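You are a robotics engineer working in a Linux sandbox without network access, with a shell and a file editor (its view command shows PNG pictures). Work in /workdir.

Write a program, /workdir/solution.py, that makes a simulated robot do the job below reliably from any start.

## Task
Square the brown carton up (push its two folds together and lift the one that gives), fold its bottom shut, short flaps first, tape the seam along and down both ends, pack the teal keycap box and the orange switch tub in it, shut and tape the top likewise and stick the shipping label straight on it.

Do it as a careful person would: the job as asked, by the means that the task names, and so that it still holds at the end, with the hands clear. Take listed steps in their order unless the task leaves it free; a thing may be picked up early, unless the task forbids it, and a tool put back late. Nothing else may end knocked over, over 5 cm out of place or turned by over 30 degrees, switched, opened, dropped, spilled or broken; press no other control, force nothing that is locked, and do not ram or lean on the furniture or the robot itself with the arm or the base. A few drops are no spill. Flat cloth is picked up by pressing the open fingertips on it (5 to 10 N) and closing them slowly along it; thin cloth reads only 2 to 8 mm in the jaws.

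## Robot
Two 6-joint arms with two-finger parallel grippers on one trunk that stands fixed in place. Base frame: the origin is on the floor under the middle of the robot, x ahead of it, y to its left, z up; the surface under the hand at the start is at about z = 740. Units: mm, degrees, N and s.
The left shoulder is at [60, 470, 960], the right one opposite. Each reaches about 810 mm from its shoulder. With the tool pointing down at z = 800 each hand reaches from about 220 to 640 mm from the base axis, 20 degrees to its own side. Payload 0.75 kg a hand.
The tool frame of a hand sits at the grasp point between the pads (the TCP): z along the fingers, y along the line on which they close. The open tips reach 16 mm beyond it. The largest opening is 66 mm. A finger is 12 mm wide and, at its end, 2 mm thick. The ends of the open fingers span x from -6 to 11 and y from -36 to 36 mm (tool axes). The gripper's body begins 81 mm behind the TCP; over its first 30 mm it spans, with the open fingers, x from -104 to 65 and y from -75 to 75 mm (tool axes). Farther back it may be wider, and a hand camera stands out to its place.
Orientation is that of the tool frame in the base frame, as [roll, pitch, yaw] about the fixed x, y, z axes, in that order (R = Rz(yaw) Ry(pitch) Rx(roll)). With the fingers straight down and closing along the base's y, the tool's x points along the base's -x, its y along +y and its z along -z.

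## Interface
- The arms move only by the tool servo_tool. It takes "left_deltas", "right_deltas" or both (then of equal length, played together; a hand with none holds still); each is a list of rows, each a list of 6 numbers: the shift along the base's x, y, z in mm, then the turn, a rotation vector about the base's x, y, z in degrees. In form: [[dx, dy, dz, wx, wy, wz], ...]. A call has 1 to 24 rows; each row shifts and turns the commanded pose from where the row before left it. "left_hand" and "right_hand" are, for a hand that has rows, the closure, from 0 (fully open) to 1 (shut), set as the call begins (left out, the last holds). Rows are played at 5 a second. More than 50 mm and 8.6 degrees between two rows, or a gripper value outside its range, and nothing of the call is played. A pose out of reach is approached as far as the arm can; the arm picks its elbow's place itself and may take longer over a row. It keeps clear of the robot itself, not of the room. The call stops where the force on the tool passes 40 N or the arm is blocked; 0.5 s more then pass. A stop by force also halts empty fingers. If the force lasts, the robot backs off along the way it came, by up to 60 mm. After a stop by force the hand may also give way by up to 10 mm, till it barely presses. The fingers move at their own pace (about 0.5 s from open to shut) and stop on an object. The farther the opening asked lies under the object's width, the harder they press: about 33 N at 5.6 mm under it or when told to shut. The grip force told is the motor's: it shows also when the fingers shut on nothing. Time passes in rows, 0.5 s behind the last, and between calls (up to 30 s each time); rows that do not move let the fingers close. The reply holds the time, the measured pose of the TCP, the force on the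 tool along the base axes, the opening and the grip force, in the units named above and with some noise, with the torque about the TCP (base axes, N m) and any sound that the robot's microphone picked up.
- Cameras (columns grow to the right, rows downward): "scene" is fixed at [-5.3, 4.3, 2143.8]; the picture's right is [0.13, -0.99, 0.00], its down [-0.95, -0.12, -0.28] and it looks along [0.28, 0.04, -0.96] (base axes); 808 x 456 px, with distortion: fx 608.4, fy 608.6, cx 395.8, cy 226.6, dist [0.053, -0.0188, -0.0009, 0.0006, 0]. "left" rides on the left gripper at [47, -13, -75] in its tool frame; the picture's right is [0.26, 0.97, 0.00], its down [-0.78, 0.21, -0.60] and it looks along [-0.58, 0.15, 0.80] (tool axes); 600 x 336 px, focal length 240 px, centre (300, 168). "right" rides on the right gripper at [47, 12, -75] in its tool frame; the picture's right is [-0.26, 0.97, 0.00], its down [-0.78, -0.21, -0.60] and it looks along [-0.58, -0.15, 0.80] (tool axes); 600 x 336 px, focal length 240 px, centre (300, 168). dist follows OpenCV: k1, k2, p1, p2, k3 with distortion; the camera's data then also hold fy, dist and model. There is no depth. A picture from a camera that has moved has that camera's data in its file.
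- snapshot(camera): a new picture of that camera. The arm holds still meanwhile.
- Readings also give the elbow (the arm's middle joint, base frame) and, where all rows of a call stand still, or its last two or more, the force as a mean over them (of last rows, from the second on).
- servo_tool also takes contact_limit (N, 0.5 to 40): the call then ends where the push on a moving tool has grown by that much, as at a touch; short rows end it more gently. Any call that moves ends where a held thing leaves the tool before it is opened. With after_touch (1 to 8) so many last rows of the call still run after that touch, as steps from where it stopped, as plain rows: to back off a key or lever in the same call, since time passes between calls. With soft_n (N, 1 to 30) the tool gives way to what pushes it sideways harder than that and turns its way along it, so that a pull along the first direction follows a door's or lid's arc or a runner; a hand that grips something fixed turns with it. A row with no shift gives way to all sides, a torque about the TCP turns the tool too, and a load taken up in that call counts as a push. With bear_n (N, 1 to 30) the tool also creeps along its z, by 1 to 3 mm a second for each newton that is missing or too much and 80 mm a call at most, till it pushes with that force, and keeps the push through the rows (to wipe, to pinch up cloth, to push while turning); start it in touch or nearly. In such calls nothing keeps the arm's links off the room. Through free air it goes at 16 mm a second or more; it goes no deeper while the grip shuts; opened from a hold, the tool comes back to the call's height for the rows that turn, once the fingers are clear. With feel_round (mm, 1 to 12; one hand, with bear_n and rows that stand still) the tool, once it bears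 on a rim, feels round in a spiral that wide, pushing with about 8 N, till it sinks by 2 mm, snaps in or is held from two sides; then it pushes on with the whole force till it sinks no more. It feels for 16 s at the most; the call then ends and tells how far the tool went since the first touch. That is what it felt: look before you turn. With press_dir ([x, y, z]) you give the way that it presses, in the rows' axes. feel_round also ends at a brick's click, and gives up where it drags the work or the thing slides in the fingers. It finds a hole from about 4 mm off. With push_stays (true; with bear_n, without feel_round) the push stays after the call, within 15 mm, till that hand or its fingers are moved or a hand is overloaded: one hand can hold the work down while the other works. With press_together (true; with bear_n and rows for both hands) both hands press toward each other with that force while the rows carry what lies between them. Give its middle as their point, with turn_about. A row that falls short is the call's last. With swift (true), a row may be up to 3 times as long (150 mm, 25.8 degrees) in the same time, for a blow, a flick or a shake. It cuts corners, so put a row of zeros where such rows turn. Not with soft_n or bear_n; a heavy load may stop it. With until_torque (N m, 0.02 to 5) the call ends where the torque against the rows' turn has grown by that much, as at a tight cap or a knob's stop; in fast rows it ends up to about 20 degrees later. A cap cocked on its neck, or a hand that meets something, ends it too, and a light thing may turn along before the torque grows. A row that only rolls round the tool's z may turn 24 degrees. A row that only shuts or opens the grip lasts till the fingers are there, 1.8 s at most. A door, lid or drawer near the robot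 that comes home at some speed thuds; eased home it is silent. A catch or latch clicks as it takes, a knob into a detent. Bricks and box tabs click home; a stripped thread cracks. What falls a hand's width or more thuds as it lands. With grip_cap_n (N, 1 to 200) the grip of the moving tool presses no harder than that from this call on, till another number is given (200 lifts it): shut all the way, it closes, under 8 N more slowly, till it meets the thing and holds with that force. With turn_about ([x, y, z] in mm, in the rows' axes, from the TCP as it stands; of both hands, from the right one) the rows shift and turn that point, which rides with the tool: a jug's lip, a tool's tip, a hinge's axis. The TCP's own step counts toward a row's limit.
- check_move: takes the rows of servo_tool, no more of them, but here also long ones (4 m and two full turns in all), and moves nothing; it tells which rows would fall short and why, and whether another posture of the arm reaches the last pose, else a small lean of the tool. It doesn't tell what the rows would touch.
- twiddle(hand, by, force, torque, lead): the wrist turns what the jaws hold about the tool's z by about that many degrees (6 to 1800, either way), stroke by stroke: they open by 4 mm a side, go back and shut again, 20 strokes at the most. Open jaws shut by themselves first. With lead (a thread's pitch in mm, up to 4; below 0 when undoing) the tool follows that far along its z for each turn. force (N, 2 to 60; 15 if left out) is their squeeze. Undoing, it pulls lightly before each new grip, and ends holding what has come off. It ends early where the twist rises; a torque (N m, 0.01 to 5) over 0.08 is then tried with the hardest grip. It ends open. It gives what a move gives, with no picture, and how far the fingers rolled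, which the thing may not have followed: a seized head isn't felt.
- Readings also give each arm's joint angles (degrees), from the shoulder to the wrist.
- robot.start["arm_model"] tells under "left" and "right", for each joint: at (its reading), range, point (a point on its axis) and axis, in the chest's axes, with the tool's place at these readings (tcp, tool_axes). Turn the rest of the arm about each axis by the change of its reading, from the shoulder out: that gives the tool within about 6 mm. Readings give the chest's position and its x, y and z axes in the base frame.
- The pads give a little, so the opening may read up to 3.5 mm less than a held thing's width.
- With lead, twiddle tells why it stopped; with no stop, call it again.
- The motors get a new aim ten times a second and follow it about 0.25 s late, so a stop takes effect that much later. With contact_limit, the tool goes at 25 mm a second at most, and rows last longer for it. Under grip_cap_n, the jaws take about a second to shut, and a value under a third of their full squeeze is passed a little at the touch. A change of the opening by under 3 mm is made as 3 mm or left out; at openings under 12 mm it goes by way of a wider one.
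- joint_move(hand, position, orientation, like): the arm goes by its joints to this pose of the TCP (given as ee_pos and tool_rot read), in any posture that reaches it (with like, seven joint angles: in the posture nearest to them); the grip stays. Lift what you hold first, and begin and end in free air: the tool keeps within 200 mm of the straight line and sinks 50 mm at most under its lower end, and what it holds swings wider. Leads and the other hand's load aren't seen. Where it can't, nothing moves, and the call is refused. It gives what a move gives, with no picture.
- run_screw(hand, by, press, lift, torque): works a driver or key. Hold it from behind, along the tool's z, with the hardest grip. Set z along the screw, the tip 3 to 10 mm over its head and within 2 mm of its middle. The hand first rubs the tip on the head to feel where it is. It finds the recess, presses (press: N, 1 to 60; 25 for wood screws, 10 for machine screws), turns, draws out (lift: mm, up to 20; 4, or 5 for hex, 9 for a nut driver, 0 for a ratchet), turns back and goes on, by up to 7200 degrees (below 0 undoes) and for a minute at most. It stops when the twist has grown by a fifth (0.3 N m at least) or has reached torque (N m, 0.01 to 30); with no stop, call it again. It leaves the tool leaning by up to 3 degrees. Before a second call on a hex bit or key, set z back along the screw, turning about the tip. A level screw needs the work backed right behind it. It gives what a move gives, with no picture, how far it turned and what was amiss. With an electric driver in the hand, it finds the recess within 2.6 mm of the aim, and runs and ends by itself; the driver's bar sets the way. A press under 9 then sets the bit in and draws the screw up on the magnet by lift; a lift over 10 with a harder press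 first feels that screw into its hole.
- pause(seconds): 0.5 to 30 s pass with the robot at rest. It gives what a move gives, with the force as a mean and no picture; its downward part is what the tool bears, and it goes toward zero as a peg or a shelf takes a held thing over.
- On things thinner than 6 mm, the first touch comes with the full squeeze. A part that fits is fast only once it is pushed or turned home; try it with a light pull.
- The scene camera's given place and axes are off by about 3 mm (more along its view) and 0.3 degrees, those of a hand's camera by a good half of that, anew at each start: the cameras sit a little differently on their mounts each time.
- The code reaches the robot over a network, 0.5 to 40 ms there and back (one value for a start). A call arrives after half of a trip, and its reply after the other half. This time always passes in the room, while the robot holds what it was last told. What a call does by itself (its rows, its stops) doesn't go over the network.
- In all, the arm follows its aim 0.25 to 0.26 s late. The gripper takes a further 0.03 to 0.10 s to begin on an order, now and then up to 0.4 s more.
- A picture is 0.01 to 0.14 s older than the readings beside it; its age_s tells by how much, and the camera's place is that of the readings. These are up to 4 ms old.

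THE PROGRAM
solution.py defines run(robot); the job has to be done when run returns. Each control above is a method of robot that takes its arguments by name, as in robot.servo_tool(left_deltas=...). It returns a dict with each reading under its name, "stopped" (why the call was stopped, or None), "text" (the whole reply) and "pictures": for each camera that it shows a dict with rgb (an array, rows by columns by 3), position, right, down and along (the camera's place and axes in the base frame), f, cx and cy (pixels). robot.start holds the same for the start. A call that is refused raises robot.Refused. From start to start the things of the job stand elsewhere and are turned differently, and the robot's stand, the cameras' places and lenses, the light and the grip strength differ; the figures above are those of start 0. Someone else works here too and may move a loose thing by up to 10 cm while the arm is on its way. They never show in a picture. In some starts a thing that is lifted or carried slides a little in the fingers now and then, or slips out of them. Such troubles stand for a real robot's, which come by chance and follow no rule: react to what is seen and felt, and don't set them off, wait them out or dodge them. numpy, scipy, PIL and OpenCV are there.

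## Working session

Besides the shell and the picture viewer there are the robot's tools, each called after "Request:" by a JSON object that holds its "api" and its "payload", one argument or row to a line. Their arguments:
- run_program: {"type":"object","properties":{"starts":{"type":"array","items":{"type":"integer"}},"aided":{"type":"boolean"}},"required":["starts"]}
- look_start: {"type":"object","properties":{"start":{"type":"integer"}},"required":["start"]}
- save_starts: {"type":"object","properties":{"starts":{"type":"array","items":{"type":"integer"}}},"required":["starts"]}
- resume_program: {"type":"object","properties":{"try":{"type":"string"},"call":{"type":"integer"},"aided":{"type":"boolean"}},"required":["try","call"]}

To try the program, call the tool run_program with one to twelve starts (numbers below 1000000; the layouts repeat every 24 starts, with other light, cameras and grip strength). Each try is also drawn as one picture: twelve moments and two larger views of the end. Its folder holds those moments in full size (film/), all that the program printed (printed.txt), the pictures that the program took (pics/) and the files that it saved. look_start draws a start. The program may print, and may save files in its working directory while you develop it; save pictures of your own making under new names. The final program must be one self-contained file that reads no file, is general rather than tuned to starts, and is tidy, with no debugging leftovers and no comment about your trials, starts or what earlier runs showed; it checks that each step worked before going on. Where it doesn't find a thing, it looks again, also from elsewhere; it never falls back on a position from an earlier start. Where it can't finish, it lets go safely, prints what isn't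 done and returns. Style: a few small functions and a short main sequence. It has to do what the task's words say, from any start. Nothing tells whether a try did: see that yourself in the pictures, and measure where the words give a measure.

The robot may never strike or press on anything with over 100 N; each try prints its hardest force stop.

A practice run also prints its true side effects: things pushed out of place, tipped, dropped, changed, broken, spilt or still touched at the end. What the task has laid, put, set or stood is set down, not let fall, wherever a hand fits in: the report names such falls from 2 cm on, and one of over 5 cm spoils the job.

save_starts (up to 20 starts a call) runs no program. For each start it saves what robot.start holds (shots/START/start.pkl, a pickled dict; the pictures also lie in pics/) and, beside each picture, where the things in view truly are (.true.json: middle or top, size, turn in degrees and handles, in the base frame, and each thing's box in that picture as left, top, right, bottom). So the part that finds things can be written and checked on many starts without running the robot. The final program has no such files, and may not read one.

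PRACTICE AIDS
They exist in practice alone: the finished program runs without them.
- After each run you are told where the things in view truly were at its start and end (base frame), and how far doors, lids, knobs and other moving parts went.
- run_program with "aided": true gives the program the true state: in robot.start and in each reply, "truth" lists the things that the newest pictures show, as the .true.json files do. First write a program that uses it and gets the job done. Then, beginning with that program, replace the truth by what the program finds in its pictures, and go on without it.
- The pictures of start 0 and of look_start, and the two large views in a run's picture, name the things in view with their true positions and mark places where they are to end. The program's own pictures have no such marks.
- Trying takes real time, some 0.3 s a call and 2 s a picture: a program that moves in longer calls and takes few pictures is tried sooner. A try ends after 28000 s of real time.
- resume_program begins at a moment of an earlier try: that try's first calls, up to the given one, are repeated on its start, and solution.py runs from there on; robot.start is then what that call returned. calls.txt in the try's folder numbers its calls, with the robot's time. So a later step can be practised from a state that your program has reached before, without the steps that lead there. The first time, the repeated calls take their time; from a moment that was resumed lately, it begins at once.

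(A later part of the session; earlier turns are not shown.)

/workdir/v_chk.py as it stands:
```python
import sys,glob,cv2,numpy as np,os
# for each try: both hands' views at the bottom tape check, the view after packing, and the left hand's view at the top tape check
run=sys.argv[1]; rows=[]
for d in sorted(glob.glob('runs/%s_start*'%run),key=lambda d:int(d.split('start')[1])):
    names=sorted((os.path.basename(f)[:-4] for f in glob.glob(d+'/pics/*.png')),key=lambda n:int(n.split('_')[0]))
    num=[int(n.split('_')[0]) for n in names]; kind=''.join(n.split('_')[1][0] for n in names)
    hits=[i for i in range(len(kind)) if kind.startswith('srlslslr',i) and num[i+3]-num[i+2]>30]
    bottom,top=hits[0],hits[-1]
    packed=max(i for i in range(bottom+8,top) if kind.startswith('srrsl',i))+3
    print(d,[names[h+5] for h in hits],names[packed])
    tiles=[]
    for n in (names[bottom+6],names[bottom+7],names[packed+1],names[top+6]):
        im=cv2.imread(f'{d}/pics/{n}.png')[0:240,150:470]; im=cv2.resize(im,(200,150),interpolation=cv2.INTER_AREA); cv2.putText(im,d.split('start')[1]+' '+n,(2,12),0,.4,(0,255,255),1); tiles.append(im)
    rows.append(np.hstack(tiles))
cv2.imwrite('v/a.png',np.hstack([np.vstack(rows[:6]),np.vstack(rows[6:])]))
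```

View /workdir/v/a.png

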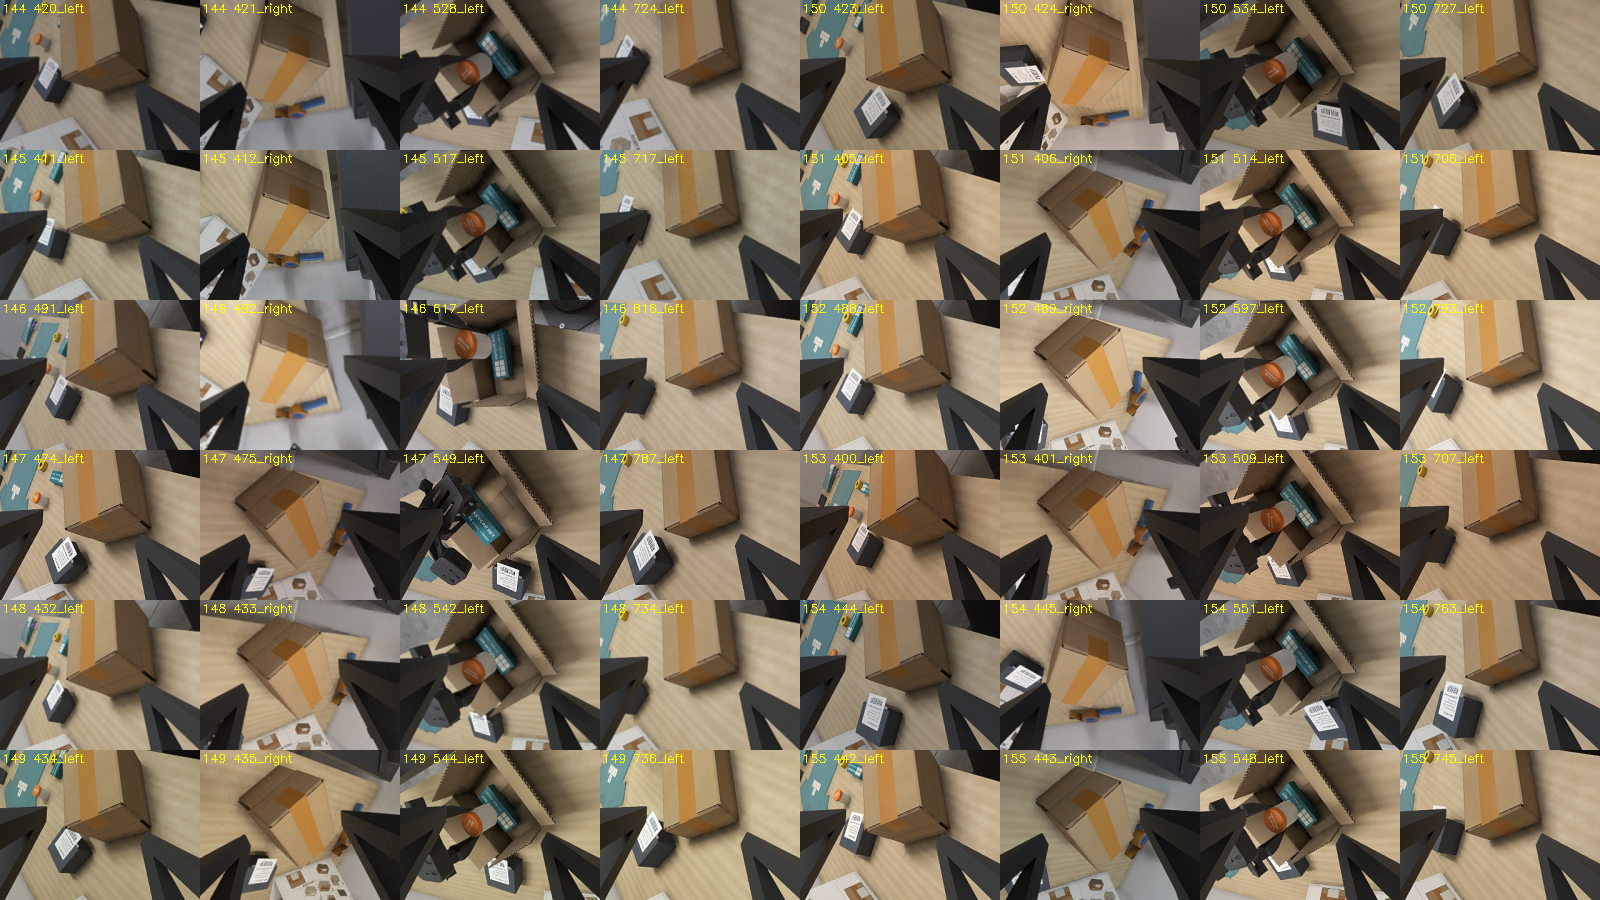

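```bash
cd /workdir && sed -i "s/packed=max(i for i in range(bottom+8,top) if kind.startswith('srrsl',i))+3/packed=max(i+2 for i in range(bottom+8,top) if kind.startswith('rrslslr',i) or kind.startswith('srslslr',i) and num[i+2]-num[i+1]<15)/" v_chk.py && python3 v_chk.py 115 && python3 - <<'EOF'
import cv2,numpy as np
a=cv2.imread('v/a.png'); t=cv2.resize(cv2.imread('runs/116_start147/pics/593_left.png')[0:240,150:470],(200,150)); cv2.putText(t,'147 593_left',(2,12),0,.4,(0,255,255),1)
row=np.zeros((150,a.shape[1],3),np.uint8); row[:,:200]=t
cv2.imwrite('v/a.png',np.vstack([a,row]))
EOF
```

```text
runs/115_start132 ['437_scene', '732_scene'] 545_scene
runs/115_start133 ['437_scene', '746_scene'] 548_scene
runs/115_start134 ['403_scene', '703_scene'] 510_scene
runs/115_start135 ['423_scene', '727_scene'] 530_scene
runs/115_start136 ['397_scene', '704_scene'] 505_scene
runs/115_start137 ['424_scene', '709_scene'] 519_scene
runs/115_start138 ['439_scene', '741_scene'] 548_scene
runs/115_start139 ['439_scene', '741_scene', '843_scene'] 545_scene
runs/115_start140 ['408_scene', '730_scene'] 518_scene
runs/115_start141 ['473_scene', '787_scene'] 591_scene
runs/115_start142 ['456_scene', '805_scene'] 562_scene
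runs/115_start143 ['446_scene', '752_scene'] 556_scene
```

View /workdir/v/a.png

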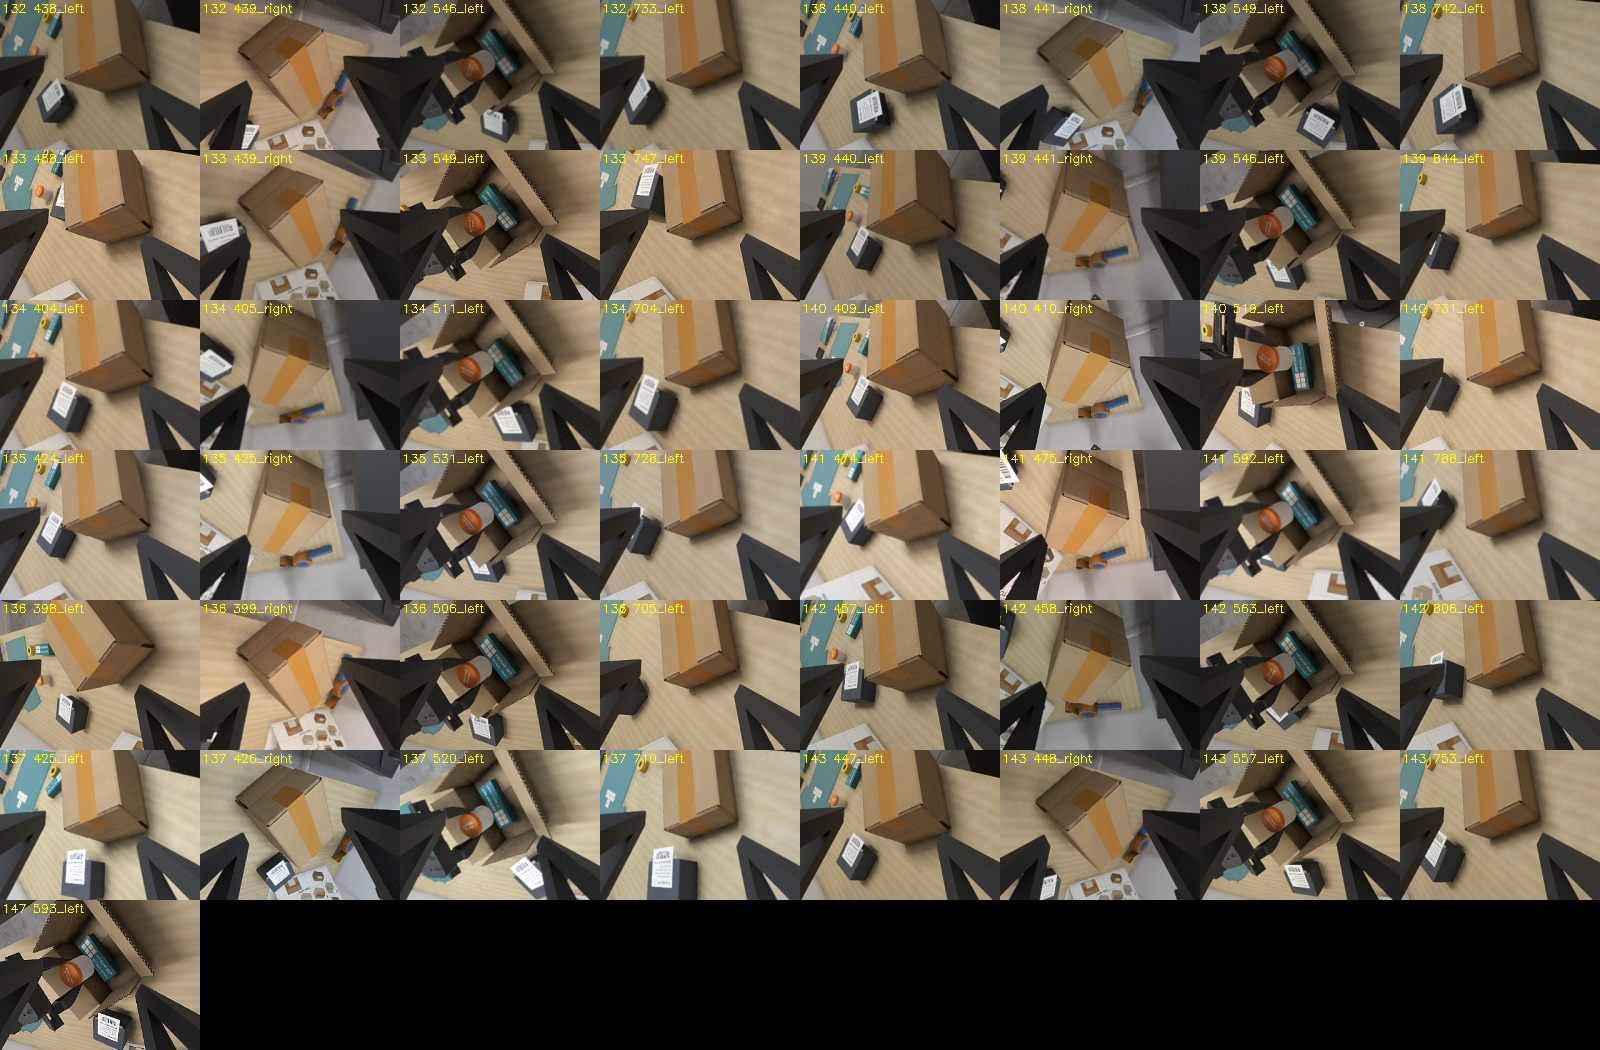

